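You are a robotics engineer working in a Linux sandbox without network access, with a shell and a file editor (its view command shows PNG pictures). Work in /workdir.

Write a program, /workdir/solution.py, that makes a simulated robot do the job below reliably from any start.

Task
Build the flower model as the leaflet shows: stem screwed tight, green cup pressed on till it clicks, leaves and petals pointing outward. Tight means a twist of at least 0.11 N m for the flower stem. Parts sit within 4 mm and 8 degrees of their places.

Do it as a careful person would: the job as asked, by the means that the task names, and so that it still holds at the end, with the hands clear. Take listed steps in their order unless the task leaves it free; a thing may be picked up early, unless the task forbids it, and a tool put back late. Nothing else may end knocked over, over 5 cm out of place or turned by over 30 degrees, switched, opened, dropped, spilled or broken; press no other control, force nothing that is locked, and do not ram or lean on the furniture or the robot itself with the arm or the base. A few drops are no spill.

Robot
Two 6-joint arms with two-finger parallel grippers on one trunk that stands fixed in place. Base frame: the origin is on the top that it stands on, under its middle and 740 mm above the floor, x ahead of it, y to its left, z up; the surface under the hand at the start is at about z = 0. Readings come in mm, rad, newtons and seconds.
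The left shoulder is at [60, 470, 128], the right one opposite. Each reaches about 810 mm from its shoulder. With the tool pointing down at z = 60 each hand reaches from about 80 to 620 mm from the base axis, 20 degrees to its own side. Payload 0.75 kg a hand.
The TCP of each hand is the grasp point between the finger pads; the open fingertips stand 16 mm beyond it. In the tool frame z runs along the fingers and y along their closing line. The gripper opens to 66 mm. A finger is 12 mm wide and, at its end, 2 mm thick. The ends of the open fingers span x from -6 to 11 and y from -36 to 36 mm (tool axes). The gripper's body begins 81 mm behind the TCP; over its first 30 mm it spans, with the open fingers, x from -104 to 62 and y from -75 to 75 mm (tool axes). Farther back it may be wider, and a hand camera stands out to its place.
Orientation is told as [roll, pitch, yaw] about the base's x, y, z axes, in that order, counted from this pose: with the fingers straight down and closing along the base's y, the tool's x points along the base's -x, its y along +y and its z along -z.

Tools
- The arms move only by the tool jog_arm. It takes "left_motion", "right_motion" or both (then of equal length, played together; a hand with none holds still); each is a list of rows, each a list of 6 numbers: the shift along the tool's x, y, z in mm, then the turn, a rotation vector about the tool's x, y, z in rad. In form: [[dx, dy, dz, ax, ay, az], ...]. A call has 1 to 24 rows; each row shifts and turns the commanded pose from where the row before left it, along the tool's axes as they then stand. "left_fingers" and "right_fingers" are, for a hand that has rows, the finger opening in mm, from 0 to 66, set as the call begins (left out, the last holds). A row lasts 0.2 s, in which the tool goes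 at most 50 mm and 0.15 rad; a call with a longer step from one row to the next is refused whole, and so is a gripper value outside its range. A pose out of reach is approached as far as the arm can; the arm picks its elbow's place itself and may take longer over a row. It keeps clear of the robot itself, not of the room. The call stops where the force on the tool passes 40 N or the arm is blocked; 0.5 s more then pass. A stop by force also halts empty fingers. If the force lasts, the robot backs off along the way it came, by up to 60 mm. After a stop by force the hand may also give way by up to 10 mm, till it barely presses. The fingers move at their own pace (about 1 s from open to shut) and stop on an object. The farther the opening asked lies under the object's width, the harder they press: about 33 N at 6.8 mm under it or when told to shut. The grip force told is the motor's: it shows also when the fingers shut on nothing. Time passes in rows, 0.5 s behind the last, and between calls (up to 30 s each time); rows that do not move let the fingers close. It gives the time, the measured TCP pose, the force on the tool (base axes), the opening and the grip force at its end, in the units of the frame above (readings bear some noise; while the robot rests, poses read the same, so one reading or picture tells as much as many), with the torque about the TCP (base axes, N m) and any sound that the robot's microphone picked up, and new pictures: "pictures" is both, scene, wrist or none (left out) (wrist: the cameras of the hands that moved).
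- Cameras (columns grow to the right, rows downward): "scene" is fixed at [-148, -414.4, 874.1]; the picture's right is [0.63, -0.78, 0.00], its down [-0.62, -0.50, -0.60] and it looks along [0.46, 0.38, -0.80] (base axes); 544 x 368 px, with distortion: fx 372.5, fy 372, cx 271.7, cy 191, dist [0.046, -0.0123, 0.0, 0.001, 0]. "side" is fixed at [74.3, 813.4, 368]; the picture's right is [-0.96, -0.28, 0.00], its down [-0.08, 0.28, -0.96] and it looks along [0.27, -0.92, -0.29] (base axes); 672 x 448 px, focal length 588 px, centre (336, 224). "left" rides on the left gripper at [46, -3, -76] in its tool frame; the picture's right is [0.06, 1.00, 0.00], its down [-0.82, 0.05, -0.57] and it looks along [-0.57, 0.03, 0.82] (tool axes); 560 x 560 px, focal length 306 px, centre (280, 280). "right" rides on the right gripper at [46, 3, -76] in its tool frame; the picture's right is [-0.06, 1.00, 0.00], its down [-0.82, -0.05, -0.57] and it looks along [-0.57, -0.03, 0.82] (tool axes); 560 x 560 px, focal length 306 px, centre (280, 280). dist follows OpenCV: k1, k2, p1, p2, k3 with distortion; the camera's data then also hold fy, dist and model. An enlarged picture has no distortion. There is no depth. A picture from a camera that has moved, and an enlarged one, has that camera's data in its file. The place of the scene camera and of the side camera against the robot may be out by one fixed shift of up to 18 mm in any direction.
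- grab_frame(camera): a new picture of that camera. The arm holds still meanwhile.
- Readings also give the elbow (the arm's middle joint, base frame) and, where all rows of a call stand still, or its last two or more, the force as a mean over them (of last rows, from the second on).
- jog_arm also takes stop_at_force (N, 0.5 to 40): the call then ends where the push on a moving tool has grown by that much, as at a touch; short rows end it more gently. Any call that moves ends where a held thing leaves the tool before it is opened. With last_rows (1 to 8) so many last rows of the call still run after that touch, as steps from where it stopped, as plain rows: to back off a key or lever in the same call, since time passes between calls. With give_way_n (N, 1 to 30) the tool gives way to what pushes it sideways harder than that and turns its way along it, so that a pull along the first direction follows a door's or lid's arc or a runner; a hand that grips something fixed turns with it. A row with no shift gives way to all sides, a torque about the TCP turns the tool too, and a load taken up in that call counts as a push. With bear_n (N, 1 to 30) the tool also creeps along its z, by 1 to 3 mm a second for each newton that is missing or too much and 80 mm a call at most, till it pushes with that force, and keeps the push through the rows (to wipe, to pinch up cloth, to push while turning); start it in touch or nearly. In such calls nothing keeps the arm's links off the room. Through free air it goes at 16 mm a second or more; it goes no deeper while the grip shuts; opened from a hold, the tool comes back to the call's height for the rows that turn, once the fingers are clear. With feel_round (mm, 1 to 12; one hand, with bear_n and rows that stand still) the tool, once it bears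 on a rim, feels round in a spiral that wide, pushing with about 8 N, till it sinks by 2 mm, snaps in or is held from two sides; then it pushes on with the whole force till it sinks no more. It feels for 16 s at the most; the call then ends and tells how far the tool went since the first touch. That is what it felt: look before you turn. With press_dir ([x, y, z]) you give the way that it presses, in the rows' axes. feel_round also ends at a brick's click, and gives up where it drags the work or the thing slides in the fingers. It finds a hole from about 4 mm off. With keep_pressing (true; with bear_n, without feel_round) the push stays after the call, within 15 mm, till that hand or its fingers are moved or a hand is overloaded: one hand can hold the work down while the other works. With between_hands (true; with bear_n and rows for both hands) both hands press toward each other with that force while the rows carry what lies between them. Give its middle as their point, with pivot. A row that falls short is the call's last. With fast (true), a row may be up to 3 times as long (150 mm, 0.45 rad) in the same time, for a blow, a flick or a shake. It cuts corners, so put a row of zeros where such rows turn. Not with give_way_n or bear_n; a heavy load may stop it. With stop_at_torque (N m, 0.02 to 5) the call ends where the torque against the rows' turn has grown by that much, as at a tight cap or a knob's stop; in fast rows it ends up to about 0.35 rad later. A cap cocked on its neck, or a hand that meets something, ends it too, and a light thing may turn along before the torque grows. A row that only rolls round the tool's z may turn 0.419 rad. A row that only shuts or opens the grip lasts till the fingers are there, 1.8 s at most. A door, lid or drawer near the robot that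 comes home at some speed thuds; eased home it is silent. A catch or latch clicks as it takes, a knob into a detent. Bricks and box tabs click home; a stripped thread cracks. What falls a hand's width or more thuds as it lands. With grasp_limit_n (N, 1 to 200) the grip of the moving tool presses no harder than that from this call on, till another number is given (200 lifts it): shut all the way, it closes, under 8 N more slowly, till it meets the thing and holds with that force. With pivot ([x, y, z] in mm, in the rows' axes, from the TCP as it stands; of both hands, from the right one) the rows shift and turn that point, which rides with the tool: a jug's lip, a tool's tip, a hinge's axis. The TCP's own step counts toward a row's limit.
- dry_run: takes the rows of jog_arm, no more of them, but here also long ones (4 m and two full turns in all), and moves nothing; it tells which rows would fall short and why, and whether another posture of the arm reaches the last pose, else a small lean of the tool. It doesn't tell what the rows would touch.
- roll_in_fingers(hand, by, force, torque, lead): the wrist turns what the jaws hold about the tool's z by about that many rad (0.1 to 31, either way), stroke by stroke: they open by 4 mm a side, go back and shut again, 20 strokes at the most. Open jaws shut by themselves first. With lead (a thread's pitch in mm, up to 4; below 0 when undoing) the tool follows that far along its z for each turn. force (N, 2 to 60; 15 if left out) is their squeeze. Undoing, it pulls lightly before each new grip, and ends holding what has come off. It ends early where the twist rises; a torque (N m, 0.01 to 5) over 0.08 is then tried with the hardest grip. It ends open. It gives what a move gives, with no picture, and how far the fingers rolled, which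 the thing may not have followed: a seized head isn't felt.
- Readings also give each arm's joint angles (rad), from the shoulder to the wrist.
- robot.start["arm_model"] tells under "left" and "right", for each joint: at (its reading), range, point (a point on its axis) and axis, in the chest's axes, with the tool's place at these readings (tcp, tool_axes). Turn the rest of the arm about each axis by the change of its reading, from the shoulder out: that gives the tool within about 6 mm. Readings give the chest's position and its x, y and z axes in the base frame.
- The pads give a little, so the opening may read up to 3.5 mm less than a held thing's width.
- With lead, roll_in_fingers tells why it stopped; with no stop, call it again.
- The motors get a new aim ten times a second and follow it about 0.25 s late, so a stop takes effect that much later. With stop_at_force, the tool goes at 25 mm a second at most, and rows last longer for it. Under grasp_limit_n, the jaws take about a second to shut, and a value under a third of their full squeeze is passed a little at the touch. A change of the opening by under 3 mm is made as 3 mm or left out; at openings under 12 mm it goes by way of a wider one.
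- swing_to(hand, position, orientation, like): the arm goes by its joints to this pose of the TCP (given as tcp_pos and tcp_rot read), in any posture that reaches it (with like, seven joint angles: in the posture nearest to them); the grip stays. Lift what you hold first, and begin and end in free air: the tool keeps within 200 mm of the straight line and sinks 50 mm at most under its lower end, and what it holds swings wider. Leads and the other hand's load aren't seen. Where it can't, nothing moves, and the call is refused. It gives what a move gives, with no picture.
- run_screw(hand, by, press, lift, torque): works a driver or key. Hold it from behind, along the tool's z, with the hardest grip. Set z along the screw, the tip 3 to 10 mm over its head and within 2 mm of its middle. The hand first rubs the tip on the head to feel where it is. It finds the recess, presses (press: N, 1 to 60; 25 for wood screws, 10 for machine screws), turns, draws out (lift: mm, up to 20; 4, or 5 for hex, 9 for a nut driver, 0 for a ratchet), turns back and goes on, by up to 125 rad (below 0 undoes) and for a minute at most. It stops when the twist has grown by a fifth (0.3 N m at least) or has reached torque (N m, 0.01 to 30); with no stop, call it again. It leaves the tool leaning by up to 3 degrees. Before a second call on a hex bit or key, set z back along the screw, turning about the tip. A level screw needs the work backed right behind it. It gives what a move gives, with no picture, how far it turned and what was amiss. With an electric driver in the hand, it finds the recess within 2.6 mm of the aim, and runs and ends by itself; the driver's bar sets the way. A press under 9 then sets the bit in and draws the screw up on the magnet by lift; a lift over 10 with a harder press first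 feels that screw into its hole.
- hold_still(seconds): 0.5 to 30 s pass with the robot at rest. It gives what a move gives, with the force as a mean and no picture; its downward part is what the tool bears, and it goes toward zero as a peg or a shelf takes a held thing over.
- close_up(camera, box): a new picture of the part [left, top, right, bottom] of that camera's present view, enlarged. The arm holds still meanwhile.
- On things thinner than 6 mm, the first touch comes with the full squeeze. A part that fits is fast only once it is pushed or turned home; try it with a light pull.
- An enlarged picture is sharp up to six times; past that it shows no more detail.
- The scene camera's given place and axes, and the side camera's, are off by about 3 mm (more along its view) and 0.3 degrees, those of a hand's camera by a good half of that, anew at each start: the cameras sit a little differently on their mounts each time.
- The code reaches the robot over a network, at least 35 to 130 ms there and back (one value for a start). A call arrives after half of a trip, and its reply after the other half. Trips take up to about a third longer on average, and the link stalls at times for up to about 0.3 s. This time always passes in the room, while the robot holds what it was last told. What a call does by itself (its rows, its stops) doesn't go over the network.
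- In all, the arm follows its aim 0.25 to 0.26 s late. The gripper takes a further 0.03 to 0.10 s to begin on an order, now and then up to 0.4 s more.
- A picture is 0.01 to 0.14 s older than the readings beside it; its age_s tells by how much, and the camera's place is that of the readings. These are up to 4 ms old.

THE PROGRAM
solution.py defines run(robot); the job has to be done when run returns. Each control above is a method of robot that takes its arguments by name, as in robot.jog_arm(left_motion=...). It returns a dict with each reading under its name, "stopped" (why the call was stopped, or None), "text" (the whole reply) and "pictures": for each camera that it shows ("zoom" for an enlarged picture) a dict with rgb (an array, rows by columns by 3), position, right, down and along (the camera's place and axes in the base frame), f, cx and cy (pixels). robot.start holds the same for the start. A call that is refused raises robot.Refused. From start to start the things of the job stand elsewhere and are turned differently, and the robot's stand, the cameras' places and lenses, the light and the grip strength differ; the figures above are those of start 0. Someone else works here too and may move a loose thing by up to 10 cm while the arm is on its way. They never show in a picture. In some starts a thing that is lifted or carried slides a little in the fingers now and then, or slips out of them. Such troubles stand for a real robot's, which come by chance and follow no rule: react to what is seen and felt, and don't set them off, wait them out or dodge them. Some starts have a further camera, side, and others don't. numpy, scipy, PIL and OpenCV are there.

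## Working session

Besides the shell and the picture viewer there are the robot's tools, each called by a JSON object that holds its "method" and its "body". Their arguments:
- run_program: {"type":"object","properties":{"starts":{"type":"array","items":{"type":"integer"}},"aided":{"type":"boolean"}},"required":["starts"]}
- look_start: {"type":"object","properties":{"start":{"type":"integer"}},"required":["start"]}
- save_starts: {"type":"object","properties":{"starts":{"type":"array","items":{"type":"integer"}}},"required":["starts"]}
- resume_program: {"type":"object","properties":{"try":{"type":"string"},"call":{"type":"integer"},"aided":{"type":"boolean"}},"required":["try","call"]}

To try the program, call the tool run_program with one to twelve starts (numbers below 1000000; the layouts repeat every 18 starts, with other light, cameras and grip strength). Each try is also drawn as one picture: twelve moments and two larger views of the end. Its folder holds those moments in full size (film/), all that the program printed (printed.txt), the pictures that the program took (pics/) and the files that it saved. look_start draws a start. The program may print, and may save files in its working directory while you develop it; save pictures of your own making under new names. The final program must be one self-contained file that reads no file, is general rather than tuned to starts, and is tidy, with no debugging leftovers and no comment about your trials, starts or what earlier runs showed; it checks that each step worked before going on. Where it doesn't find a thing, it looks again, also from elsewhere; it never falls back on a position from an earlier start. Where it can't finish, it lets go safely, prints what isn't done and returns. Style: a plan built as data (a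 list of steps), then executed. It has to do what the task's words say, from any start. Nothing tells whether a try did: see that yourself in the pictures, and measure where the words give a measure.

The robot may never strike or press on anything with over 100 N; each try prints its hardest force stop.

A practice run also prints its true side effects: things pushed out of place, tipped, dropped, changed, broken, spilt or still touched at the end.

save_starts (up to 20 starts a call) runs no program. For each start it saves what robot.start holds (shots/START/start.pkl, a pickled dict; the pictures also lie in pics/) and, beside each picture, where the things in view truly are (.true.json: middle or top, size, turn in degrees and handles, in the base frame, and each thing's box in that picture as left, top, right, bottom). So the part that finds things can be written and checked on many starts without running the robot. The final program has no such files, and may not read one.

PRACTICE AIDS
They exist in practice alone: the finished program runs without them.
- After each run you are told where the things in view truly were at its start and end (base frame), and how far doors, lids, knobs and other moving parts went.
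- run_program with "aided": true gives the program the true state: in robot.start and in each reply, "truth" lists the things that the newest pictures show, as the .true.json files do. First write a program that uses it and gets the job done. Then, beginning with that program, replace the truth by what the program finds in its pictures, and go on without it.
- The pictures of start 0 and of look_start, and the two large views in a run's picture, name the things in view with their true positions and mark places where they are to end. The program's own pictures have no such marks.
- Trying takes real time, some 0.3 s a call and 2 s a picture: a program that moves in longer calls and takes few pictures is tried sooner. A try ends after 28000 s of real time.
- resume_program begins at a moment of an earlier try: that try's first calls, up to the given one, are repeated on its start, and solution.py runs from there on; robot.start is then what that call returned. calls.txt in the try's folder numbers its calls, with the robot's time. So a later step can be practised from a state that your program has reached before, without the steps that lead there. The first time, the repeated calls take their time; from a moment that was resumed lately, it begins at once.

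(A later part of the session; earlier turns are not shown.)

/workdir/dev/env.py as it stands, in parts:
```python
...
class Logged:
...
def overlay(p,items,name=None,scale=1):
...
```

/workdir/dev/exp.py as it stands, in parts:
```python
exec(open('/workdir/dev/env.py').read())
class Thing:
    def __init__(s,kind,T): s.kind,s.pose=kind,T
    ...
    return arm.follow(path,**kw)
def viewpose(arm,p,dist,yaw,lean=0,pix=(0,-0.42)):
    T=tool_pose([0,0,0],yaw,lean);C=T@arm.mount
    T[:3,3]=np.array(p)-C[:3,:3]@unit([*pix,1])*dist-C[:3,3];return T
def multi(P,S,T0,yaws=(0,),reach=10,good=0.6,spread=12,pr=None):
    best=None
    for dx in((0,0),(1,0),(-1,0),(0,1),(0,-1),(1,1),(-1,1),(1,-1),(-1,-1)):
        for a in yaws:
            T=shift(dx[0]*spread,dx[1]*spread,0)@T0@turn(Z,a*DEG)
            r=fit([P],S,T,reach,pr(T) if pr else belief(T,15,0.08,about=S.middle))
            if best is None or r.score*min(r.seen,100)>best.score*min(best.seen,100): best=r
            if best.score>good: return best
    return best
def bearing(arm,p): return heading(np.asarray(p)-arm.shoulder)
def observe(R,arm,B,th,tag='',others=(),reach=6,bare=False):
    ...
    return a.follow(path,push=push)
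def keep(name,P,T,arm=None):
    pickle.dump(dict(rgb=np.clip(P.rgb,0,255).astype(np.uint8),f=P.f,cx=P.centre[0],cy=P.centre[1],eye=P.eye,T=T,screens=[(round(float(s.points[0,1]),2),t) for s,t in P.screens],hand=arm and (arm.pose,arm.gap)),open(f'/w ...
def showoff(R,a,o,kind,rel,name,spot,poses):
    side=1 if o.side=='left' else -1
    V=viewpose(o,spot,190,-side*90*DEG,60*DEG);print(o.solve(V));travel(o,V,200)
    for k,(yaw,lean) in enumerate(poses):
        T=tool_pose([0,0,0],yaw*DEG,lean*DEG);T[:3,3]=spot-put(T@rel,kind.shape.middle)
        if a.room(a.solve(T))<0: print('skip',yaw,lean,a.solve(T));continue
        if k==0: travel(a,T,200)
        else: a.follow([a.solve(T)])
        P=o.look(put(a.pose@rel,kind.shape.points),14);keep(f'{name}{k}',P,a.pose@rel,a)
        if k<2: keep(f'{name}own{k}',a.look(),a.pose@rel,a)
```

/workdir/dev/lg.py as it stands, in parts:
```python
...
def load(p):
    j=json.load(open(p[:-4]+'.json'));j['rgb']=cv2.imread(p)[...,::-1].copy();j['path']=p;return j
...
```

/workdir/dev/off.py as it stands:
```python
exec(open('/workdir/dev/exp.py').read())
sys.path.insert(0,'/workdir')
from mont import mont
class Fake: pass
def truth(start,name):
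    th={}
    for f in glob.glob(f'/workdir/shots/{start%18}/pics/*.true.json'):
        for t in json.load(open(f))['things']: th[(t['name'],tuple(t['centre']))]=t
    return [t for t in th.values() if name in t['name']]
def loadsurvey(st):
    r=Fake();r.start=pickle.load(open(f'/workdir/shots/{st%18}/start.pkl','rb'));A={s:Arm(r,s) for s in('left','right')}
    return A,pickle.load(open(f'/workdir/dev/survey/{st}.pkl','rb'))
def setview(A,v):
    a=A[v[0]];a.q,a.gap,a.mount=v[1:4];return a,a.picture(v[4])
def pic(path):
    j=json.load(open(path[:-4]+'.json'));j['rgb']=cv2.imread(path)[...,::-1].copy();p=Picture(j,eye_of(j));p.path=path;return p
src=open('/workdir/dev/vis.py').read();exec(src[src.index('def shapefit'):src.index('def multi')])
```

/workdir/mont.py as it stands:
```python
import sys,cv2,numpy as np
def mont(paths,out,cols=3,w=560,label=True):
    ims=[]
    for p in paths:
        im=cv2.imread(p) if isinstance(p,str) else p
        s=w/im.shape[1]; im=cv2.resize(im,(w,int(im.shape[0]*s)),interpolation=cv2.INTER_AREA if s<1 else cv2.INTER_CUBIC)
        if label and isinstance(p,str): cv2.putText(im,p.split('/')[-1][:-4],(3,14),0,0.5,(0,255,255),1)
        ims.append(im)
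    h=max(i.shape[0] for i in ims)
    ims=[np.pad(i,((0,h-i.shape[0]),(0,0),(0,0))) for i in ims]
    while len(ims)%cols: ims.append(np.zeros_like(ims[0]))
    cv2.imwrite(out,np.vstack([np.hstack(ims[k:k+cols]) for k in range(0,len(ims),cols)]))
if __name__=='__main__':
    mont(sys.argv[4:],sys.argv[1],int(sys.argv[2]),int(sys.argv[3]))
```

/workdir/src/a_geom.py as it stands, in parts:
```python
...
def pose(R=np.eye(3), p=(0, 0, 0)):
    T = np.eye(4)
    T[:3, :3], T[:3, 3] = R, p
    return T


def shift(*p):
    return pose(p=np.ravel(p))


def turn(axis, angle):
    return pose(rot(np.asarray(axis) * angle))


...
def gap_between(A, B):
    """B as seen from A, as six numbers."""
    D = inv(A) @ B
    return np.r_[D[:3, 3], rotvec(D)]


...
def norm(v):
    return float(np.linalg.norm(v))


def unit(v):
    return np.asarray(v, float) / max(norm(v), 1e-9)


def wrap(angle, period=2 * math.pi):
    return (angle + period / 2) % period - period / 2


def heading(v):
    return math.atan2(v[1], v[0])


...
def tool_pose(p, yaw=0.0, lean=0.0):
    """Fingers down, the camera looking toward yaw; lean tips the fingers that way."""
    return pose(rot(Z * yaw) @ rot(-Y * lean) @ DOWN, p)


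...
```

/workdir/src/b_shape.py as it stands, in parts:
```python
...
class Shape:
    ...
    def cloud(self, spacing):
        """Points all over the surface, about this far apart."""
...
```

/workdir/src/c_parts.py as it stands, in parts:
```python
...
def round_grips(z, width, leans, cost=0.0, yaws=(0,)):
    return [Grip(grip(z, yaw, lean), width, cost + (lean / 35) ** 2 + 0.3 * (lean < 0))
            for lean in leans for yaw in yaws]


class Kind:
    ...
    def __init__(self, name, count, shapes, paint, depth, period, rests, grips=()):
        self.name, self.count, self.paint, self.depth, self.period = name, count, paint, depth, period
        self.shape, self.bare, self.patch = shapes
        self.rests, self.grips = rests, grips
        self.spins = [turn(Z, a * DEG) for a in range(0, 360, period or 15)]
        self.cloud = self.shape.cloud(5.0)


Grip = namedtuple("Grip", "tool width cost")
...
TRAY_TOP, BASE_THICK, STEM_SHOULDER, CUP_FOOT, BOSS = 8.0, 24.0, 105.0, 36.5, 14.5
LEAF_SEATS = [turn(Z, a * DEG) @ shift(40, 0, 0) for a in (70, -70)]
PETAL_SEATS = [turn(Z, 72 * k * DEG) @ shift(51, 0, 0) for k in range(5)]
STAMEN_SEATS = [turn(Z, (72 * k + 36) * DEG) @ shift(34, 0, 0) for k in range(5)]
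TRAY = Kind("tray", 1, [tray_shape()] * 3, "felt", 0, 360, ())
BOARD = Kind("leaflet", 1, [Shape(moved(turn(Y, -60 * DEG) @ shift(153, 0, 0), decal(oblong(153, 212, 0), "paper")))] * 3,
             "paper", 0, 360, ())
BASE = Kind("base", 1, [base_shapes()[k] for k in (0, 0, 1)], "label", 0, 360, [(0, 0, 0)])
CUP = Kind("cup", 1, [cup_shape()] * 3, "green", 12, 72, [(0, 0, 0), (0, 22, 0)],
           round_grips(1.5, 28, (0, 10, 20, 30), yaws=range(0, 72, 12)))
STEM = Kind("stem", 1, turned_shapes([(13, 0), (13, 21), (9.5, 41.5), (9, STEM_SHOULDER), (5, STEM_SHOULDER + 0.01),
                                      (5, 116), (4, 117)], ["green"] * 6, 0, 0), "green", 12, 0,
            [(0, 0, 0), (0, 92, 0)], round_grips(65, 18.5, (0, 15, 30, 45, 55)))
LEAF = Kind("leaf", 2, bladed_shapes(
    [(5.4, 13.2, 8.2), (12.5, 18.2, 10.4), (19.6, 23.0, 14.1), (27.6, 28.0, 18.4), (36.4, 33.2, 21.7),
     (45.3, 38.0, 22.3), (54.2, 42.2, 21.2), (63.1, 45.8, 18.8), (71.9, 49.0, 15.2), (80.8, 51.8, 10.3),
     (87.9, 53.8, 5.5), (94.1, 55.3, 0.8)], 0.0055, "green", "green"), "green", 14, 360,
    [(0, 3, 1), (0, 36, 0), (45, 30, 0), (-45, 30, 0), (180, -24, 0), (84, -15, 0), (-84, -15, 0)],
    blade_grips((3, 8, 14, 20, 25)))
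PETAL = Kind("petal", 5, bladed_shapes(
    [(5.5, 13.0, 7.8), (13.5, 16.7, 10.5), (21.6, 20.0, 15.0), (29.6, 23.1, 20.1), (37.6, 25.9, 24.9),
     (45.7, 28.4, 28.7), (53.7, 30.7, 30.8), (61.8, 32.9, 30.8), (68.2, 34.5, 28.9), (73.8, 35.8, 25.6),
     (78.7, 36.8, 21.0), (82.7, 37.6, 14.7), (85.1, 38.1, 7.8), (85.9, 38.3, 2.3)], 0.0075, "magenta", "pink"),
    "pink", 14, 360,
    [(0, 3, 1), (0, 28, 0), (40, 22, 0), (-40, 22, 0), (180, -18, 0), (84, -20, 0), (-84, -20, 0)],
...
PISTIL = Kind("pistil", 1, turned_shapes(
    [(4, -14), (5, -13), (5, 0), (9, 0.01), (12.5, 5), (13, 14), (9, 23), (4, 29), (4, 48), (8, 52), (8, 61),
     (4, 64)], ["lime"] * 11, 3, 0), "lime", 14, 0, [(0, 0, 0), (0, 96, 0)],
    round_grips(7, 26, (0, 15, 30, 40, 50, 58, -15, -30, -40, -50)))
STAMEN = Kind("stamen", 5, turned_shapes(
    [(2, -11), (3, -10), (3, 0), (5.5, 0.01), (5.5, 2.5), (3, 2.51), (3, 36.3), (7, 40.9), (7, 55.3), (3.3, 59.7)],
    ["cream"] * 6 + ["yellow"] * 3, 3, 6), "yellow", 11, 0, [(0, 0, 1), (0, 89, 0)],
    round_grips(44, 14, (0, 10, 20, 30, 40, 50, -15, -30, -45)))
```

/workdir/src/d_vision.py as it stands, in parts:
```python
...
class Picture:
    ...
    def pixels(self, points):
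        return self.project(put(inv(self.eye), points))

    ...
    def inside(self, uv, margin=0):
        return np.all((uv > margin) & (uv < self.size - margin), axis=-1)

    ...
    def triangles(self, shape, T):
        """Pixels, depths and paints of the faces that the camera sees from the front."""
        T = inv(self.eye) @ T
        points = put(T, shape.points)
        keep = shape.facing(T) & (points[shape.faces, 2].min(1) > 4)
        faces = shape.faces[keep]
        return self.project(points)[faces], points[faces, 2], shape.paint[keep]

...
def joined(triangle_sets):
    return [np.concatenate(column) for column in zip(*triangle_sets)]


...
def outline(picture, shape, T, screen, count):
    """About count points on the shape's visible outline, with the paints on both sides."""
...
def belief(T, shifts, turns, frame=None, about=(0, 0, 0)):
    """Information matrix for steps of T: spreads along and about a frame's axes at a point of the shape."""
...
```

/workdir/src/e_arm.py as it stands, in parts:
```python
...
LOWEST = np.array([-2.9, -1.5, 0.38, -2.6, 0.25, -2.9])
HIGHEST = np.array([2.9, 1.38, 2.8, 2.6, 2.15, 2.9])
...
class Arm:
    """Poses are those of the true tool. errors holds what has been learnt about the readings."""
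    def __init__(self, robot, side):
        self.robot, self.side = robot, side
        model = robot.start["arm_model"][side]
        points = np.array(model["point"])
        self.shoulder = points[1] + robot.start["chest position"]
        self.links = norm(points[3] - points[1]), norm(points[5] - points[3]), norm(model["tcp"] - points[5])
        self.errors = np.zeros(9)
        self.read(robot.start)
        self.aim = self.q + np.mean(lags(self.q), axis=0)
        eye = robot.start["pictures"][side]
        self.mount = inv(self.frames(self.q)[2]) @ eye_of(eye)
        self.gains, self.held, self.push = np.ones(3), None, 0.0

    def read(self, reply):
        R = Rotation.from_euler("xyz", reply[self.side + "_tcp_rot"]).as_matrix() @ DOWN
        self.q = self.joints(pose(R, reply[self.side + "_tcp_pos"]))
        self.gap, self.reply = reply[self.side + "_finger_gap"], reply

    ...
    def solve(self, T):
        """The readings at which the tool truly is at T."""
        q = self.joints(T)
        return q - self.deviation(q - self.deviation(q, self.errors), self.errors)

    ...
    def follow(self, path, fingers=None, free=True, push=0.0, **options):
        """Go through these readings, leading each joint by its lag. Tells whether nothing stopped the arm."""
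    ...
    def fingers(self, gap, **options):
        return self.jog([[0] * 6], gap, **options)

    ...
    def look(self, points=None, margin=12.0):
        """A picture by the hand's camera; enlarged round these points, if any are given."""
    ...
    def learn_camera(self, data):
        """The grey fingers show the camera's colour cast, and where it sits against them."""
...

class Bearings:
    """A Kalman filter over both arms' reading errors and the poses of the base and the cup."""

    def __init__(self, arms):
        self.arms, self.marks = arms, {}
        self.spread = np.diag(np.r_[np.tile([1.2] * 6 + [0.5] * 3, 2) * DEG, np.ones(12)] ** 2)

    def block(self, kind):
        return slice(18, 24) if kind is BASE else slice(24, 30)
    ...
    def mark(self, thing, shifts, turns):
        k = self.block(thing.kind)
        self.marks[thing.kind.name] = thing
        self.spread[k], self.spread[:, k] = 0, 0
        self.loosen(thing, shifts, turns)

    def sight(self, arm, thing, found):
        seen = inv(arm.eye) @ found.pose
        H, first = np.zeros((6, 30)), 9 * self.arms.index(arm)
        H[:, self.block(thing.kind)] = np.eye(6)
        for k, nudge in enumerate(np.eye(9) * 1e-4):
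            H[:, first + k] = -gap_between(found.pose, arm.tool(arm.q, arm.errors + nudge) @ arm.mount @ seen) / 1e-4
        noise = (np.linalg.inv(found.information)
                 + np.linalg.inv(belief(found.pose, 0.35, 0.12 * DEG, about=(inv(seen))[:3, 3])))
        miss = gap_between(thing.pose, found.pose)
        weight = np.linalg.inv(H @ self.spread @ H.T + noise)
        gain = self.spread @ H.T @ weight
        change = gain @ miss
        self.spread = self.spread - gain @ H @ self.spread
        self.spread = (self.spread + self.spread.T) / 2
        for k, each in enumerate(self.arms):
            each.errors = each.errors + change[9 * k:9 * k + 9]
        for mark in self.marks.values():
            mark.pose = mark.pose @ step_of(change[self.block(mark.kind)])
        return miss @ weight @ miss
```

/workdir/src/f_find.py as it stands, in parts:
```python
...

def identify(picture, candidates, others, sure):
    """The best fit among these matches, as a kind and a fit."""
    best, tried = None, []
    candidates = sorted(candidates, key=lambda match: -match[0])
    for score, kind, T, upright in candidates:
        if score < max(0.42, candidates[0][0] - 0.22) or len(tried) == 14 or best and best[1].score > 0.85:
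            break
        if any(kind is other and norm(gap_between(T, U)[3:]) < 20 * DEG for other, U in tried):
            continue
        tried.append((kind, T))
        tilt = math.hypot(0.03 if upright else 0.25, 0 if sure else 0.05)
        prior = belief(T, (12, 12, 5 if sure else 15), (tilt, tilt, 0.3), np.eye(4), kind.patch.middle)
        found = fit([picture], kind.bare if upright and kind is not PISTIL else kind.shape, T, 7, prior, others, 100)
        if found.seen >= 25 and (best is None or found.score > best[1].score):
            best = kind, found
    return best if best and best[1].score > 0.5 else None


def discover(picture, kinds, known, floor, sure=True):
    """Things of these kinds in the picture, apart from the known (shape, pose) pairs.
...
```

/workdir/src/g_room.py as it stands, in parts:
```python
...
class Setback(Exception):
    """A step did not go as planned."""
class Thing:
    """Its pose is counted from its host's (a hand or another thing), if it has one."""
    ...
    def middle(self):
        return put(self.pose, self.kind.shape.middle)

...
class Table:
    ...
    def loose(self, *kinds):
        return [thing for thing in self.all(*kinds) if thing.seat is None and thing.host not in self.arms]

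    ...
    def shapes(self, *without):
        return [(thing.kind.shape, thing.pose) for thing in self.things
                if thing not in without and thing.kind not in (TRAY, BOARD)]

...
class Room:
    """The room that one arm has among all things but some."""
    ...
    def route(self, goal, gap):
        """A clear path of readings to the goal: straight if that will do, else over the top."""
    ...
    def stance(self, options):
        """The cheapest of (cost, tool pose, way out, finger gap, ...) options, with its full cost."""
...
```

```bash
cd /workdir; cat > src/h_choose.py <<'E'


# ----------------------------------------------------------------------------
# Choosing: which arm takes which part by which grip.
# ----------------------------------------------------------------------------
Handling = namedtuple("Handling", "cost arm thing grip tool opening")
APPROACH = 45.0


def takings(kind, T, grip):
    """Ways to bring open fingers to this grip on a part that lies at T."""
    for spin in kind.spins:
        tool = T @ spin @ grip.tool
        if tool[2, 2] < -0.3:
            for spare, cost in ((18, 0), (11, 0.8)):
                yield cost + tool[2, 1] ** 2, tool, -APPROACH * tool[:3, 2], grip.width + spare


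def seatings(kind, seat, tool, width):
    """Ways to seat a part in whose frame the tool stands so."""
    return [(0, seat @ spin @ tool, Z * (kind.depth + 12), width + 7, spin) for spin in kind.spins]


def choose(table, things, seat, places=None):
    """The best handling of one of these things, or None. places stands for where the things lie."""
    best, kind = Handling(math.inf, *[None] * 5), things[0].kind
    for arm in table.arms:
        near = [(thing, T, Room(table, arm, thing)) for thing, T in zip(things, places or [t.pose for t in things])
                if norm(T[:3, 3] - arm.shoulder) < 790]
        room = Room(table, arm, *things[:len(things) == 1])
        for grip in sorted(kind.grips, key=lambda each: each.cost) if near else ():
            cost = grip.cost
            if seat is not None and cost < best.cost:
                cost += room.stance(seatings(kind, seat, grip.tool, grip.width))[0]
            for thing, T, around in near:
                if cost + 2 * thing.failures < best.cost:
                    more, option = around.stance(takings(kind, T, grip))
                    if cost + more + 2 * thing.failures < best.cost:
                        best = Handling(cost + more + 2 * thing.failures, arm, thing, grip, option[1], option[3])
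    return best if best.arm else None


def seats(kind):
    """The kind's seats, in the frame of the base or, for what goes on it, of the cup."""
    return {STEM: [shift(0, 0, STEM_FOOT)], LEAF: LEAF_SEATS,
            CUP: [shift(0, 0, CUP_TOP) @ turn(Z, 36 * DEG)], PETAL: PETAL_SEATS,
            PISTIL: [shift(0, 0, BOSS)], STAMEN: STAMEN_SEATS}[kind]
E
python3 - <<'E'
s=open('/workdir/src/c_parts.py').read()
s=s.replace("LEAF_SEATS = [","STEM_FOOT = 1.5\nCUP_TOP = STEM_FOOT + STEM_SHOULDER + CUP_FOOT - 12\nLEAF_SEATS = [")
s=s.replace('''    return [Grip(grip(z, yaw, lean), width,''','''    return [Grip(grip(z + (z < 5) * 5.5 * math.sin(lean * DEG), yaw, lean), width,''')
s=s.replace("self.cloud = self.shape.cloud(5.0)","self.cloud = self.shape.cloud(5.0 if self.shape.radius < 100 else 12.0)")
open('/workdir/src/c_parts.py','w').write(s)
E
cat > dev/t_plan.py <<'E'
exec(open('/workdir/dev/off.py').read())
MID={'petal':[40,0,13],'leaf':[44,0,20.5],'stamen':[0,0,24.5],'pistil':[0,0,25],'stem':[0,0,58.5],'cup':[0,0,-11],'base':[0,0,-6]}
def world(st):
    r=Fake();r.start=pickle.load(open(f'/workdir/shots/{st%18}/start.pkl','rb'));arms=[Arm(r,s) for s in('left','right')]
    for a,s in zip(arms,(1,-1)): a.q=a.solve(tool_pose([359,s*496,330],-s*85*DEG))
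    tb=Table(arms)
    for k in(BASE,CUP,STEM,LEAF,PETAL,PISTIL,STAMEN):
        for t in truth(st,k.name):
            T=shift(t['centre'])@turn(Z,(t['yaw']-90*(k is BASE))*DEG)@turn(Y,t['tilt']*DEG)@shift(-np.array(MID[k.name]))
            tb.things.append(Thing(k,T))
    s=tb.one(STEM).pose[:3,3];tb.things+=[Thing(TRAY,shift(s[0]+28,s[1]+291,8)),Thing(BOARD,shift(s[0]+225,0,0))]
    return tb
def build(tb,verbose=False):
    base=tb.one(BASE);out=[]
    for kind in(STEM,LEAF,CUP,PETAL,PISTIL,STAMEN):
        host=base if kind in(STEM,LEAF,CUP) else tb.one(CUP);s=kind.name+':'
        far=np.mean([t.middle for t in tb.loose(kind)],0);sh=min(tb.arms,key=lambda a:norm(a.shoulder-far)).shoulder
        for seat in sorted(seats(kind),key=lambda S:-norm((host.pose@S)[:3,3]-sh)):
            h=choose(tb,tb.loose(kind),host.pose@seat)
            if h is None:
                th=tb.loose(kind)[0];p=choose(tb,[th],None);q=min(Room(tb,a).stance([(g.cost,*o[1:]) for g in kind.grips for o in seatings(kind,host.pose@seat,g.tool,g.width)])[0] for a in tb.arms)
                s+=' '+('S' if q>99 else 'P' if p is None else 'R')
            else: th=h.thing;s+=' %.0f'%h.cost
            th.local=seat;th.host=host;th.seat=seat
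        out.append(s)
    return '  '.join(out)
if __name__=='__main__':
  for st in range(18):
    tb=world(st);t0=time.time();p=tb.one(BASE).pose[:3,3]
    print(st,[round(norm((p-a.shoulder)[:2])) for a in tb.arms],build(tb),'%.0fs'%(time.time()-t0))
E
python3 dev/t_plan.py
```

```text
Traceback (most recent call last):
  File "/workdir/dev/t_plan.py", line 30, in <module>
    print(st,[round(norm((p-a.shoulder)[:2])) for a in tb.arms],build(tb),'%.0fs'%(time.time()-t0))
                                                                ~~~~~^^^^
  File "/workdir/dev/t_plan.py", line 17, in build
    far=np.mean([t.middle for t in tb.loose(kind)],0);sh=min(tb.arms,key=lambda a:norm(a.shoulder-far)).shoulder
                                   ~~~~~~~~^^^^^^
  File "/workdir/src/g_room.py", line 69, in loose
    return [thing for thing in self.all(*kinds) if thing.seat is None and thing.host not in self.arms]
                                                   ^^^^^^^^^^
AttributeError: 'Thing' object has no attribute 'seat'
```

```bash
cd /workdir; cp dev/exp.py dev/exp_old.py; python3 - <<'E'
s=open('/workdir/dev/exp.py').read()
import re
a=s.index('def viewpose');b=s.index('def bearing');c=s.index('def keep');d=s.index('def showoff')
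open('/workdir/dev/exp.py','w').write("exec(open('/workdir/dev/env.py').read())\n"+s[s.index('def multi'):b]+s[c:d])
E
python3 dev/t_plan.py
```

```text
0 [556, 537] stem: 0  leaf: R P  cup: 0  petal: 2 2 R 2 1  pistil: 2  stamen: 1 2 1 0 0 1s
1 [442, 651] stem: 1  leaf: R R  cup: 1  petal: 0 0 0 1 1  pistil: 2  stamen: 0 0 1 2 1 1s
2 [432, 618] stem: 1  leaf: R R  cup: 1  petal: 0 0 0 0 1  pistil: 2  stamen: 1 1 2 1 1 1s
3 [572, 490] stem: 0  leaf: 1 1  cup: 0  petal: 2 4 R 1 1  pistil: 3  stamen: 0 0 0 0 0 2s
4 [541, 536] stem: 0  leaf: 1 1  cup: 0  petal: 2 2 4 1 1  pistil: 1  stamen: 1 2 1 0 0 1s
5 [510, 556] stem: 0  leaf: R 1  cup: 0  petal: 1 1 1 0 1  pistil: 1  stamen: 2 2 2 0 0 1s
6 [485, 511] stem: 0  leaf: R 1  cup: 0  petal: 1 1 0 0 1  pistil: 1  stamen: 1 1 1 0 0 2s
7 [535, 495] stem: 0  leaf: 1 1  cup: 0  petal: 1 2 3 0 1  pistil: P  stamen: 0 0 0 0 0 2s
8 [534, 558] stem: 0  leaf: R 1  cup: 0  petal: 2 2 2 1 1  pistil: 1  stamen: 2 2 1 1 0 1s
9 [425, 627] stem: 1  leaf: R 2  cup: 1  petal: 0 0 0 1 1  pistil: 2  stamen: 0 1 2 1 1 1s
10 [547, 572] stem: 0  leaf: 2 1  cup: 0  petal: 2 2 R 1 1  pistil: P  stamen: 2 2 1 1 0 1s
11 [504, 516] stem: 0  leaf: 3 1  cup: 0  petal: 1 1 1 0 1  pistil: 1  stamen: 1 1 1 0 0 1s
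12 [478, 506] stem: 0  leaf: 3 1  cup: 0  petal: 1 0 0 0 1  pistil: 3  stamen: 1 1 0 0 1 2s
13 [454, 576] stem: 0  leaf: R 1  cup: 0  petal: 0 0 0 0 1  pistil: 2  stamen: 2 2 2 0 0 2s
14 [548, 560] stem: 0  leaf: R 1  cup: 0  petal: 2 2 R 1 1  pistil: 1  stamen: 2 3 1 0 0 1s
15 [567, 538] stem: 0  leaf: 2 2  cup: 0  petal: 2 3 R 1 1  pistil: 1  stamen: 1 2 1 0 0 1s
16 [467, 552] stem: 0  leaf: R 1  cup: 0  petal: 1 0 0 0 1  pistil: 1  stamen: 2 2 2 0 0 2s
17 [479, 545] stem: 0  leaf: P 1  cup: 0  petal: 1 1 0 0 1  pistil: 1  stamen: 2 2 1 0 0 2s
```

```bash
cd /workdir; tail -5 runs/010_start0/printed.txt; tail -17 runs/010_start0/calls.log | cut -c1-200; grep -n -i "sound\|click" runs/0*/calls.log | head
```

```text
[337.6 -11.   31.9] [ 0.   0.  -3.2] [ 407.  -194.9   44.7] [ 0.  -0.  -0.7]
saved cal at call 31
33  base 0.91 246 [338.5 -10.8  33.2] [ 0.1  0.1 -3.2] 
err [-0.05 -0.81  0.09  0.   -0.    0.  ]
lifted [ 3.37 -0.43 -7.62  0.    0.02 -0.  ]
32 t=69.8 jog_arm {'left_motion': 12, 'left_fingers': 30.0} pos [336.2, -16.7, 97.3] F [9.8, -18.6, 0.9] M [0.07, 0.15, -0.02] gap 30.0 0.0 | 
33 t=None close_up {'camera': 'left', 'box': [112, 0, 469, 357]} 
34 t=71.0 jog_arm {'left_motion': 2} pos [342.1, -14.5, 64.7] F [0.9, -1.2, 2.7] M [0.2, -0.03, -0.02] gap 30.0 0.1 | 
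35 t=72.3 jog_arm {'left_motion': 4} pos [340.0, -15.3, 48.7] F [1.3, -1.8, 2.5] M [0.15, 0.11, 0.02] gap 30.0 0.2 | 
36 t=73.5 jog_arm {'left_motion': 1, 'left_fingers': 0.0} pos [340.8, -14.6, 47.1] F [2.9, -5.5, 6.6] M [0.27, 0.2, 0.05] gap 7.3 32.6 | 
37 t=75.1 hold_still {'seconds': 1} pos [276.9, -331.5, 231.2] F [3.9, 3.3, 0.9] M [0.11, -0.08, 0.02] gap 65.9 0.1 | 
38 t=None grab_frame {'camera': 'left'} 
39 t=76.8 jog_arm {'left_motion': 5} pos [338.7, -12.0, 56.1] F [-6.2, 9.9, -16.5] M [-0.16, -0.24, -0.06] gap 7.3 33.2 | 
40 t=78.4 hold_still {'seconds': 1} pos [276.6, -331.9, 230.9] F [3.2, 2.1, 0.6] M [0.11, -0.05, -0.02] gap 65.9 0.0 | 
41 t=None grab_frame {'camera': 'left'} 
42 t=83.8 jog_arm {'left_motion': 24} pos [318.1, 6.5, 47.8] F [18.5, -27.0, -11.1] M [0.11, 0.13, 0.08] gap 7.3 32.8 | 
43 t=87.0 jog_arm {'left_motion': 13} pos [300.0, 14.5, 48.4] F [18.1, -25.3, -11.0] M [0.16, 0.18, 0.04] gap 7.3 33.2 | 
44 t=None grab_frame {'camera': 'left'} 
45 t=89.3 jog_arm {'left_motion': 8} pos [284.2, 8.3, 48.4] F [12.4, -15.9, -11.6] M [0.24, -0.03, 0.0] gap 7.3 32.9 | 
46 t=90.3 jog_arm {'left_motion': 1, 'left_fingers': 30.0} pos [266.9, -2.5, 64.1] F [2.2, -7.5, -2.3] M [0.14, -0.01, -0.04] gap 30.2 0.0 | 
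47 t=91.8 jog_arm {'left_motion': 4} pos [267.6, -1.7, 147.4] F [-0.1, -1.0, -4.3] M [-0.21, -0.03, 0.0] gap 30.2 0.0 | 
48 t=None grab_frame {'camera': 'left'} 
```

```bash
cd /workdir; cat runs/020_start0/solution.py; cat > src/i_survey.py <<'E'


# ----------------------------------------------------------------------------
# Looking round: where the arms truly are, and where the things are.
# ----------------------------------------------------------------------------
# From the left shoulder, mirrored for the right: bearing, distance, height, the camera's way, lean. The first is home.
VIEWS = ((5, 300, 330, -90, -5), (-65, 330, 320, -90, 10), (-55, 340, 320, 0, 5), (-25, 330, 330, 70, 0),
         (-85, 280, 330, 100, -10))
FURTHER_VIEWS = ((-60, 400, 250, 0, 10), (-20, 380, 250, 0, 5), (-45, 300, 260, 160, -15), (-100, 330, 280, -60, 0),
                 (20, 330, 280, 90, 0), (-75, 420, 260, -90, 0), (-35, 420, 260, 90, 0))
CLOSE_LOOKS = ((0, 15), (90, 0), (-90, 0), (160, -20), (0, -5))
PARTS = (STEM, LEAF, CUP, PETAL, PISTIL, STAMEN)


def view_pose(arm, view):
    bearing, distance, height, way, lean = view
    side = np.sign(arm.shoulder[1])
    place = arm.shoulder * [1, 1, 0] + rot(Z * side * bearing * DEG) @ X * distance + Z * height
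    return tool_pose(place, side * (bearing + way) * DEG, lean * DEG)


def gaze(arm, point, distance, way, lean):
    """A pose from which the hand's camera sees the point just over the fingers."""
    outward = unit((point - arm.shoulder) * [1, 1, 0])
    T = tool_pose([0, 0, 0], heading(outward) + way * DEG, lean * DEG)
    eye = T @ arm.mount
    T[:3, 3] = point - eye[:3, :3] @ unit([0, -0.42, 1]) * distance - eye[:3, 3]
    return next((U for back in range(0, 90, 10) for U in [shift(-outward * back) @ T]
                 if arm.room(arm.solve(U)) > 0.05), None)


def nearest_turn(kind, T, like):
    """The pose that looks the same as T and is turned most like the other."""
    return max((T @ spin for spin in kind.spins), key=lambda U: np.sum(U[:3, :3] * like[:3, :3]))


class Scout:
    def __init__(self, robot):
        self.arms = [Arm(robot, side) for side in ("left", "right")]
        self.table, self.bearings = Table(self.arms), Bearings(self.arms)

    def go(self, arm, T, fingers=None):
        """Take the arm to T through free air, with the other arm at home."""
        for each, goal, gap in [(other, view_pose(other, VIEWS[0]), None) for other in self.arms
                                if other is not arm] + [(arm, T, fingers)]:
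            if each is not arm and norm(each.pose[:3, 3] - goal[:3, 3]) < 60:
                continue
            q = each.solve(goal)
            if each.room(q) < -0.05:
                raise Setback("a place is out of reach")
            path = Room(self.table, each).route(np.clip(q, LOWEST, HIGHEST), max(each.gap, gap or 0))
            if not each.follow(path, gap):
                raise Setback(f"the {each.side} arm was stopped: {each.reply['stopped']}")

    def try_going(self, arm, T):
        try:
            if T is not None:
                self.go(arm, T)
            return T is not None
        except Setback:
            return False

    def spot(self, arm, thing, slack=5.0, picture=None):
        """Fit a thing, which may be out by slack mm, in an enlarged picture. Gives the fit, or None."""
        kind, T = thing.kind, thing.pose
        level = kind is BASE or thing.upright
        shape = kind.bare if level and (kind is not PISTIL or thing.seat is not None) else kind.shape
        picture = picture or arm.look(put(T, shape.points), 7 + slack)
        others, tilt = self.table.shapes(thing), (0.15 * slack + (1.5 if level else 8)) * DEG
        prior = belief(T, (slack + 2, slack + 2, slack), (tilt, tilt, 8 * DEG), np.eye(4), shape.middle)
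        best = fit([picture], shape, T, slack, prior, others)
        for angle in range(0, 360, 60):
            if best.score > 0.65:
                break
            start = shift(rot(Z * angle * DEG) @ X * 1.5 * slack) @ T
            best = max(best, fit([picture], shape, start, slack, prior, others), key=lambda found: found.score)
        return best if best.score > 0.5 and best.seen >= 25 else None

    def sight(self, arm, thing, slack=5.0, picture=None):
        """Look at a thing and note where it is. The base and the cup also show how the arm's readings err."""
        found = self.spot(arm, thing, slack, picture)
        if found and thing in self.bearings.marks:
            self.bearings.sight(arm, thing, found)
        elif found:
            thing.pose = found.pose
        return found is not None

    def landmarks(self, arm, picture):
        """Look for the base and the cup while the arm's readings are still rough."""
        for kind, found in discover(picture, [BASE, CUP], [], lambda place: TRAY_TOP, False):
            if found.score < 0.6 or found.pose[2, 2] < 0.97:
                continue
            thing, seen = self.table.one(kind), Thing(kind, found.pose)
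            found = self.spot(arm, seen, 8)
            if not found:
                continue
            if thing is None:
                height = TRAY_TOP + (BASE_THICK if kind is BASE else CUP_FOOT)
                thing = Thing(kind, shift(*found.pose[:2, 3], height) @ turn(Z, heading(found.pose[:3, 0])))
                self.table.things.append(thing)
                self.bearings.mark(thing, (40, 40, 0.3), np.array([0.15, 0.15, 6]) * DEG)
            self.bearings.sight(arm, thing, found._replace(pose=nearest_turn(kind, found.pose, thing.pose)))
            return

    def get_bearings(self):
        """Learn the cameras' and the arms' errors from the base and the cup, seen from several sides."""
        for arm in self.arms:
            arm.follow([arm.solve(view_pose(arm, VIEWS[0]))], 66)
        for arm in self.arms:
            for k, view in enumerate(VIEWS[1:] + FURTHER_VIEWS):
                if k >= 2 and self.table.one(BASE) and arm.errors.any():
                    break
                self.go(arm, view_pose(arm, view))
                data = arm.robot.grab_frame(camera=arm.side)["pictures"][arm.side]
                if k == 0:
                    arm.learn_camera(data)
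                self.landmarks(arm, arm.picture(data))
            for thing in list(self.bearings.marks):
                for way, lean in CLOSE_LOOKS[:5 if thing.kind is BASE else 3]:
                    if (norm(thing.middle - arm.shoulder) < (700 if thing.kind is BASE else 620)
                            and self.try_going(arm, gaze(arm, thing.pose[:3, 3], 270, way, lean))):
                        self.sight(arm, thing, 12)
        if not self.table.one(BASE):
            raise Setback("the base is nowhere to be seen")

    def scan(self, arm):
        """Take a wide picture: forget the loose things that have gone, and add those that are new."""
        picture, table, known = arm.look(), self.table, []
        for thing in table.all(BASE, *PARTS):
            shape, T = thing.kind.shape, thing.pose
            if thing.host is not arm and picture.inside(picture.pixels(thing.middle), -60):
                found = fit([picture], thing.kind.bare, T, 7, belief(T, 6, 2 * DEG, about=shape.middle),
                            table.shapes(thing), 60)
                if found.score > 0.45:
                    T = found.pose
                elif (thing in table.loose(*PARTS) and found.score < 0.25 and self.in_sight(picture, thing)
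                      and not self.sight(arm, thing, 8)):
                    self.forget(thing)
                    continue
            known.append((shape, T))
        for kind, found in discover(picture, self.missing(), known, table.floor):
            thing = Thing(kind, found.pose)
            twin = any(norm(other.middle - thing.middle) < 18 for other in table.all(kind))
            if kind in self.missing() and not twin:
                found = self.spot(arm, thing)
                if found and found.score > 0.62:
                    thing.pose = found.pose
                    table.things.append(thing)
        return picture

    def in_sight(self, picture, thing):
        """Whether the picture would show most of the thing."""
        whole = outline(picture, thing.kind.bare, thing.pose, None, 60)
        screen = joined([picture.triangles(*item) for item in picture.screens + self.table.shapes(thing)])
        shown = outline(picture, thing.kind.bare, thing.pose, screen, 60)
        return bool(shown and picture.inside(picture.pixels(thing.middle), 30) and len(shown.uv) > 0.6 * len(whole.uv)
                    and norm(thing.middle - picture.eye[:3, 3]) < 480)

    def forget(self, thing):
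        self.table.things.remove(thing)
        self.bearings.unmark(thing)

    def missing(self):
        return [kind for kind in PARTS if len(self.table.all(kind)) < kind.count]

    def find_furniture(self, kind, pictures, starts):
        best = None
        for T in starts:
            prior = belief(T, (60, 60, 0.5), np.array([0.1, 0.1, 5]) * DEG)
            found = fit(pictures, kind.shape, T, 30, prior, self.table.shapes(), 120, finest=4)
            if best is None or found.score > best.score:
                best = found
            if best.score > 0.6:
                break
        if best.score > 0.25:
            self.table.things.append(Thing(kind, best.pose))

    def survey(self):
        pictures = []
        for arm in self.arms[::-1]:
            for view in VIEWS[1:] + VIEWS[:1]:
                if self.try_going(arm, view_pose(arm, view)):
                    pictures.append(self.scan(arm))
        x, y, _ = self.table.one(BASE).middle
        self.find_furniture(TRAY, pictures, [shift(x + dx, y + dy, TRAY_TOP) for dy in (60, 20, 100, -20, -60)
                                             for dx in (30, 75, -15)])
        x = (self.table.one(TRAY) or self.table.one(BASE)).middle[0]
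        self.find_furniture(BOARD, pictures, [shift(x + dx, dy, 0) for dx in (200, 245)
                                              for dy in (0, 50, -50, 100, -100, 150, -150)])

    def search(self, kind, near=None):
        """Look for a loose part of this kind: round a place first, then everywhere."""
        looks = []
        if near is not None:
            arm = min(self.arms, key=lambda each: norm(each.shoulder - near))
            looks += [(arm, gaze(arm, near * [1, 1, 0], 330, way, lean)) for way, lean in CLOSE_LOOKS[:4]]
        side = near if near is not None else Y * (1 if kind is PETAL else -1)
        looks += [(arm, view_pose(arm, view)) for views in (VIEWS, FURTHER_VIEWS)
                  for arm in sorted(self.arms, key=lambda each: norm(each.shoulder - side)) for view in views]
        for arm, T in looks:
            if kind not in self.missing():
                break
            if self.try_going(arm, T):
                self.scan(arm)
E
python3 - <<'E'
s=open('/workdir/src/e_arm.py').read()
s=s.replace("self.arms, self.marks = arms, {}","self.arms, self.marks = arms, []")
s=s.replace("self.marks[thing.kind.name] = thing\n","self.marks.append(thing)\n")
s=s.replace("for mark in self.marks.values():","for mark in self.marks:")
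s=s.replace('''    def sight(self, arm, thing, found):''','''    def unmark(self, thing):
        self.marks = [mark for mark in self.marks if mark is not thing]

    def sight(self, arm, thing, found):''')
s=s.replace("self.gains, self.held, self.push = np.ones(3), None, 0.0","self.gains, self.push = np.ones(3), 0.0")
open('/workdir/src/e_arm.py','w').write(s)
E
cat > dev/hook.py <<'E'
"""dev hooks: trace of fits with overlays, state saving"""
exec(open('/workdir/dev/env.py').read())
import io
_fit=fit;TR=open('trace.txt','w');RB=[None];LAST=[None]
KN={id(getattr(k,a)):k.name for k in(TRAY,BOARD,BASE,CUP,STEM,LEAF,PETAL,PISTIL,STAMEN) for a in('shape','bare')}
def tr(*a): print(RB[0].n if RB[0] else 0,*a,file=TR,flush=True)
def fit(pictures,shape,T,*a,**k):
    f=_fit(pictures,shape,T,*a,**k);c=sys._getframe(1).f_code.co_name
    if c not in('identify','scan'):
        n=RB[0].n;nm=KN.get(id(shape),'fingers');key=(n,nm)
        if LAST[0] is None or LAST[0][0]!=key or f.score>LAST[0][1]:
            LAST[0]=(key,f.score);d=gap_between(T,f.pose)
            tr(' fit',c,nm,'%.2f'%f.score,f.seen,f.pose[:3,3].round(1),'tilt %.1f'%(math.acos(min(1,f.pose[2,2]))/DEG),'d',d[:3].round(1),(d[3:]/DEG).round(1))
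            if len(pictures)==1: cv2.imwrite(f'o{n:04d}_{nm}.jpg',overlay(pictures[0],[(shape,f.pose)]))
    return f
class PK(pickle.Pickler):
    def persistent_id(s,o):
        if isinstance(o,Kind): return o.name
        if isinstance(o,Logged): return 'robot'
        if type(o).__name__ in CL and isinstance(o,type) is False: return None
    def reducer_override(s,o):
        if isinstance(o,type) and o.__name__ in CL: return (_cls,(o.__name__,))
        return NotImplemented
CL=('Arm','Thing','Table','Bearings','Scout','Builder')
def dump(b,name=None):
    R=RB[0];ids={};out=[]
    def enc(o):
        if isinstance(o,Kind): return ('K',o.name)
        if isinstance(o,Logged): return ('R',)
        if type(o).__name__ in CL:
            if id(o) not in ids:
                ids[id(o)]=len(out);out.append(None);out[ids[id(o)]]=(type(o).__name__,{k:enc(v) for k,v in o.__dict__.items() if k!='reply'})
            return ('O',ids[id(o)])
        if isinstance(o,list): return ('L',[enc(x) for x in o])
        return ('V',o)
    enc(b);st={**R.start,'pictures':{k:{**v,'rgb':v['rgb']} for k,v in R.start['pictures'].items() if k in('left','right')}}
    if not os.path.exists('start.pkl'): pickle.dump(st,open('start.pkl','wb'))
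    pickle.dump((R.n,out),open(f'state{R.n:04d}.pkl','wb'));tr('STATE',name)
def load(run,n,robot=None):
    st=pickle.load(open(f'/workdir/runs/{run}/start.pkl','rb'));n,out=pickle.load(open(f'/workdir/runs/{run}/state{n:04d}.pkl','rb'))
    R=None
    if robot: R=RB[0]=Logged(robot,st);R.n=n
    objs=[object.__new__(globals()['Builder' if c=='Scout' and 'Builder' in globals() else c]) for c,_ in out]
    KK={k.name:k for k in(TRAY,BOARD,BASE,*PARTS)}
    def dec(e): return KK[e[1]] if e[0]=='K' else R if e[0]=='R' else objs[e[1]] if e[0]=='O' else [dec(x) for x in e[1]] if e[0]=='L' else e[1]
    for o,(c,d) in zip(objs,out): o.__dict__.update({k:dec(v) for k,v in d.items()})
    if robot:
        for a in objs[0].arms: a.read(robot.start)
    return objs[0]
MID={'petal':[40,0,13],'leaf':[44,0,20.5],'stamen':[0,0,24.5],'pistil':[0,0,25],'stem':[0,0,58.5],'cup':[0,0,-11],'base':[0,0,-6]}
def check(b,st):
    th={}
    for f in glob.glob(f'/workdir/shots/{st%18}/pics/*.true.json'):
        for t in json.load(open(f))['things']: th[(t['name'],tuple(t['centre']))]=t
    s=''
    for t in b.table.things:
        k=t.kind
        if k.name not in MID: s+=f' {k.name}{t.pose[:2,3].round()}/{heading(t.pose[:3,0])/DEG:.1f}';continue
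        p=put(t.pose,MID[k.name]);c=min((x for x in th.values() if k.name in x['name']),key=lambda x:norm(p-x['centre']))
        s+=f" {k.name[:4]}({','.join('%.0f'%x for x in p-c['centre'])}"+(f" t{math.acos(min(1,t.pose[2,2]))/DEG-c['tilt']:.0f} y{wrap(heading(t.pose[:3,0])/DEG-c['yaw'],360):.0f}" if k in(PETAL,LEAF) else '')+')'
    return s+' missing '+str([k.name for k in b.missing()])
def startno(): return int(os.getcwd().split('start')[-1])
E
python3 - <<'E'
s=open('/workdir/dev/hook.py').read()
a=s.index('class PK');b=s.index("CL=(")
open('/workdir/dev/hook.py','w').write(s[:a]+s[b:])
E
cat > solution.py <<'E'
exec(open('/workdir/dev/hook.py').read())
def run(robot):
    R=RB[0]=Logged(robot);b=Scout(R);t0=time.process_time()
    b.get_bearings();tr([(a.errors/DEG).round(1) for a in b.arms]);t1=time.process_time()
    b.survey();dump(b,'survey');print(check(b,startno()),R.n,'%.0f %.0f'%(t1-t0,time.process_time()-t1))
E
```

```text
exec(open('/workdir/dev/exp.py').read())
VIEWS=((5,300,330,-90,-5),(-25,330,330,70,0),(-55,340,320,0,5),(-65,330,320,-90,10),(-85,280,330,100,-10))
def run(robot):
    R=Logged(robot);A=[Arm(R,'left'),Arm(R,'right')];out=[];st=os.getcwd().split('start')[-1]
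    V=lambda a,sg,b,rad,z,yaw,lean:a.solve(tool_pose(a.shoulder*[1,1,0]+rot(Z*sg*b*DEG)@X*rad+Z*z,sg*(b+yaw)*DEG,lean*DEG))
    for a,sg in zip(A,(1,-1)): a.follow([V(a,sg,*VIEWS[0])],fingers=66)
    for a,sg in zip(A,(1,-1)):
        f=a.learn_mount()
        for k in (0,3,2,1,4):
            if k: a.follow([V(a,sg,*VIEWS[k])])
            d=R.grab_frame(camera=a.side)['pictures'][a.side];out.append((a.side,a.q,a.gap,a.mount,d))
        a.follow([V(a,sg,*VIEWS[0])])
    pickle.dump(out,open(f'/workdir/dev/survey/{st}.pkl','wb'))
```

{"method": "run_program", "body": {"starts": [0,3,7]}}

```text
start 0: the program ran to its end; ended at 109 s after 80 calls; force stops 0; side effects: none; picture: runs/021_start0/film.png
truly, at the start (base frame, mm): flower model base middle [338.0, -11.0, 26.0], turned 87.0 degrees; model petal middle [213.0, 347.0, 5.0], turned 25.0 degrees; model petal middle [345.0, 284.0, 35.0], turned -90.0 degrees; model petal middle [430.0, 284.0, 35.0], turned -90.0 degrees; model petal middle [300.0, 164.0, 35.0], turned -90.0 degrees; model petal middle [390.0, 164.0, 35.0], turned -90.0 degrees; model leaf middle [460.0, -340.0, 41.0], turned -90.0 degrees; model leaf middle [341.0, -431.0, 3.0], turned -166.0 degrees; model stamen middle [253.0, -195.0, 44.0], turned -90.0 degrees; model stamen middle [253.0, -237.0, 44.0], turned -90.0 degrees; model stamen middle [253.0, -279.0, 44.0], turned -90.0 degrees; model stamen middle [253.0, -321.0, 44.0], turned -90.0 degrees; model stamen middle [253.0, -363.0, 44.0], turned -90.0 degrees; model pistil middle [278.0, -137.0, 47.0], turned 37.0 degrees; flower stem middle [305.0, -230.0, 67.0], turned -90.0 degrees; sepal cup middle [400.0, -195.0, 34.0], turned -90.0 degrees
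truly, at the end (base frame, mm): flower model base middle [338.0, -11.0, 26.0], turned 87.0 degrees; model petal middle [213.0, 347.0, 5.0], turned 25.0 degrees; model petal middle [345.0, 284.0, 35.0], turned -90.0 degrees; model petal middle [430.0, 284.0, 35.0], turned -90.0 degrees; model petal middle [300.0, 164.0, 35.0], turned -90.0 degrees; model petal middle [390.0, 164.0, 35.0], turned -90.0 degrees; model leaf middle [460.0, -340.0, 41.0], turned -90.0 degrees; model leaf middle [341.0, -431.0, 3.0], turned -166.0 degrees; model stamen middle [253.0, -195.0, 44.0], turned -90.0 degrees; model stamen middle [253.0, -237.0, 44.0], turned -90.0 degrees; model stamen middle [253.0, -279.0, 44.0], turned -90.0 degrees; model stamen middle [253.0, -321.0, 44.0], turned -90.0 degrees; model stamen middle [253.0, -363.0, 44.0], turned -90.0 degrees; model pistil middle [278.0, -137.0, 47.0], turned 37.0 degrees; flower stem middle [305.0, -230.0, 67.0], turned -90.0 degrees; sepal cup middle [400.0, -195.0, 34.0], turned -90.0 degrees
 base(-0,-1,0) cup(7,-2,-2) leaf(2,-3,-6 t1 y-0) stem(-0,-1,-1) peta(1,-1,-2 t-0 y-0) peta(1,-2,-2 t-0 y-0) pist(0,-1,-1) stam(2,-1,-13) stam(1,1,-18) leaf(-1,-2,-6 t-0 y-1) stam(11,-15,-17) stam(-2,15,-16) stam(-2,17,-16) peta(0,-1,-1 t1 y-0) peta(-1,-2,1 t-0 y-1) peta(1,-0,1 t0 y-1) tray[345. -32.]/-0.1 leaflet[522.  36.]/-1.6 missing [] 80 2 16

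start 3: the program ran to its end; ended at 119 s after 81 calls; force stops 0; side effects: none; picture: runs/021_start3/film.png
truly, at the start (base frame, mm): flower model base middle [306.0, -46.0, 26.0], turned -90.0 degrees; model petal middle [194.0, 283.0, 8.0], turned -30.0 degrees; model petal middle [339.0, 347.0, 11.0], turned -37.0 degrees; model petal middle [485.0, 361.0, 8.0], turned -89.0 degrees; model petal middle [189.0, 155.0, 8.0], turned 30.0 degrees; model petal middle [386.0, 148.0, 35.0], turned -90.0 degrees; model leaf middle [457.0, -356.0, 41.0], turned -90.0 degrees; model leaf middle [392.0, -357.0, 41.0], turned -90.0 degrees; model stamen middle [250.0, -211.0, 44.0], turned -90.0 degrees; model stamen middle [250.0, -253.0, 44.0], turned -90.0 degrees; model stamen middle [250.0, -295.0, 44.0], turned -90.0 degrees; model stamen middle [250.0, -337.0, 44.0], turned -90.0 degrees; model stamen middle [250.0, -379.0, 44.0], turned -90.0 degrees; model pistil middle [251.0, -158.0, 47.0], turned 36.0 degrees; flower stem middle [302.0, -246.0, 67.0], turned -90.0 degrees; sepal cup middle [396.0, -211.0, 34.0], turned -90.0 degrees
truly, at the end (base frame, mm): flower model base middle [306.0, -46.0, 26.0], turned -90.0 degrees; model petal middle [194.0, 283.0, 8.0], turned -30.0 degrees; model petal middle [339.0, 347.0, 11.0], turned -37.0 degrees; model petal middle [485.0, 361.0, 8.0], turned -89.0 degrees; model petal middle [189.0, 155.0, 8.0], turned 30.0 degrees; model petal middle [386.0, 148.0, 35.0], turned -90.0 degrees; model leaf middle [457.0, -356.0, 41.0], turned -90.0 degrees; model leaf middle [392.0, -357.0, 41.0], turned -90.0 degrees; model stamen middle [250.0, -211.0, 44.0], turned -90.0 degrees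; model stamen middle [250.0, -253.0, 44.0], turned -90.0 degrees; model stamen middle [250.0, -295.0, 44.0], turned -90.0 degrees; model stamen middle [250.0, -337.0, 44.0], turned -90.0 degrees; model stamen middle [250.0, -379.0, 44.0], turned -90.0 degrees; model pistil middle [251.0, -158.0, 47.0], turned 36.0 degrees; flower stem middle [302.0, -246.0, 67.0], turned -90.0 degrees; sepal cup middle [396.0, -211.0, 34.0], turned -90.0 degrees
 base(1,2,-0) cup(10,4,-0) peta(-4,3,-0 t-1 y1) peta(-6,3,0 t-0 y2) pist(1,3,-1) leaf(19,-0,-20 t7 y7) leaf(9,5,-4 t1 y1) stem(3,3,0) peta(-5,5,0 t0 y1) stam(5,0,-11) stam(4,3,-17) stam(16,-5,-19) stam(0,12,-19) stam(14,-2,-16) peta(-8,4,-1 t-1 y1) peta(-10,-0,3 t0 y1) tray[342. -45.]/1.2 leaflet[561. -66.]/-2.3 missing [] 81 3 11

start 7: the program ran to its end; ended at 120 s after 84 calls; force stops 0; side effects: none; picture: runs/021_start7/film.png
truly, at the start (base frame, mm): flower model base middle [271.0, -22.0, 26.0], turned -19.0 degrees; model petal middle [194.0, 219.0, 8.0], turned -5.0 degrees; model petal middle [345.0, 284.0, 35.0], turned -90.0 degrees; model petal middle [496.0, 319.0, 5.0], turned 106.0 degrees; model petal middle [300.0, 164.0, 35.0], turned -90.0 degrees; model petal middle [390.0, 164.0, 35.0], turned -90.0 degrees; model leaf middle [460.0, -340.0, 41.0], turned -90.0 degrees; model leaf middle [395.0, -340.0, 41.0], turned -90.0 degrees; model stamen middle [253.0, -195.0, 44.0], turned -90.0 degrees; model stamen middle [253.0, -237.0, 44.0], turned -90.0 degrees; model stamen middle [253.0, -279.0, 44.0], turned -90.0 degrees; model stamen middle [253.0, -321.0, 44.0], turned -90.0 degrees; model stamen middle [253.0, -363.0, 44.0], turned -90.0 degrees; model pistil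 middle [220.0, -485.0, 11.0], turned -174.0 degrees; flower stem middle [305.0, -230.0, 67.0], turned -90.0 degrees; sepal cup middle [400.0, -195.0, 34.0], turned -90.0 degrees
truly, at the end (base frame, mm): flower model base middle [271.0, -22.0, 26.0], turned -19.0 degrees; model petal middle [194.0, 219.0, 8.0], turned -5.0 degrees; model petal middle [345.0, 284.0, 35.0], turned -90.0 degrees; model petal middle [496.0, 319.0, 5.0], turned 106.0 degrees; model petal middle [300.0, 164.0, 35.0], turned -90.0 degrees; model petal middle [390.0, 164.0, 35.0], turned -90.0 degrees; model leaf middle [460.0, -340.0, 41.0], turned -90.0 degrees; model leaf middle [395.0, -340.0, 41.0], turned -90.0 degrees; model stamen middle [253.0, -195.0, 44.0], turned -90.0 degrees; model stamen middle [253.0, -237.0, 44.0], turned -90.0 degrees; model stamen middle [253.0, -279.0, 44.0], turned -90.0 degrees; model stamen middle [253.0, -321.0, 44.0], turned -90.0 degrees; model stamen middle [253.0, -363.0, 44.0], turned -90.0 degrees; model pistil middle [220.0, -485.0, 11.0], turned -174.0 degrees; flower stem middle [305.0, -230.0, 67.0], turned -90.0 degrees; sepal cup middle [400.0, -195.0, 34.0], turned -90.0 degrees
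 base(2,1,0) cup(8,-0,-1) peta(5,2,2 t-0 y-0) leaf(4,-1,-7 t1 y1) leaf(4,-0,-5 t1 y-0) stem(1,1,0) peta(3,1,-0 t0 y-0) peta(3,1,-0 t0 y-0) stam(3,1,-13) stam(3,4,-18) pist(1,1,2) stam(13,-8,-19) stam(12,-2,-16) stam(-5,8,-17) peta(4,2,-0 t1 y-0) peta(4,1,2 t-0 y-1) tray[347. -30.]/-0.2 leaflet[ 539. -110.]/1.5 missing [] 84 3 12
```

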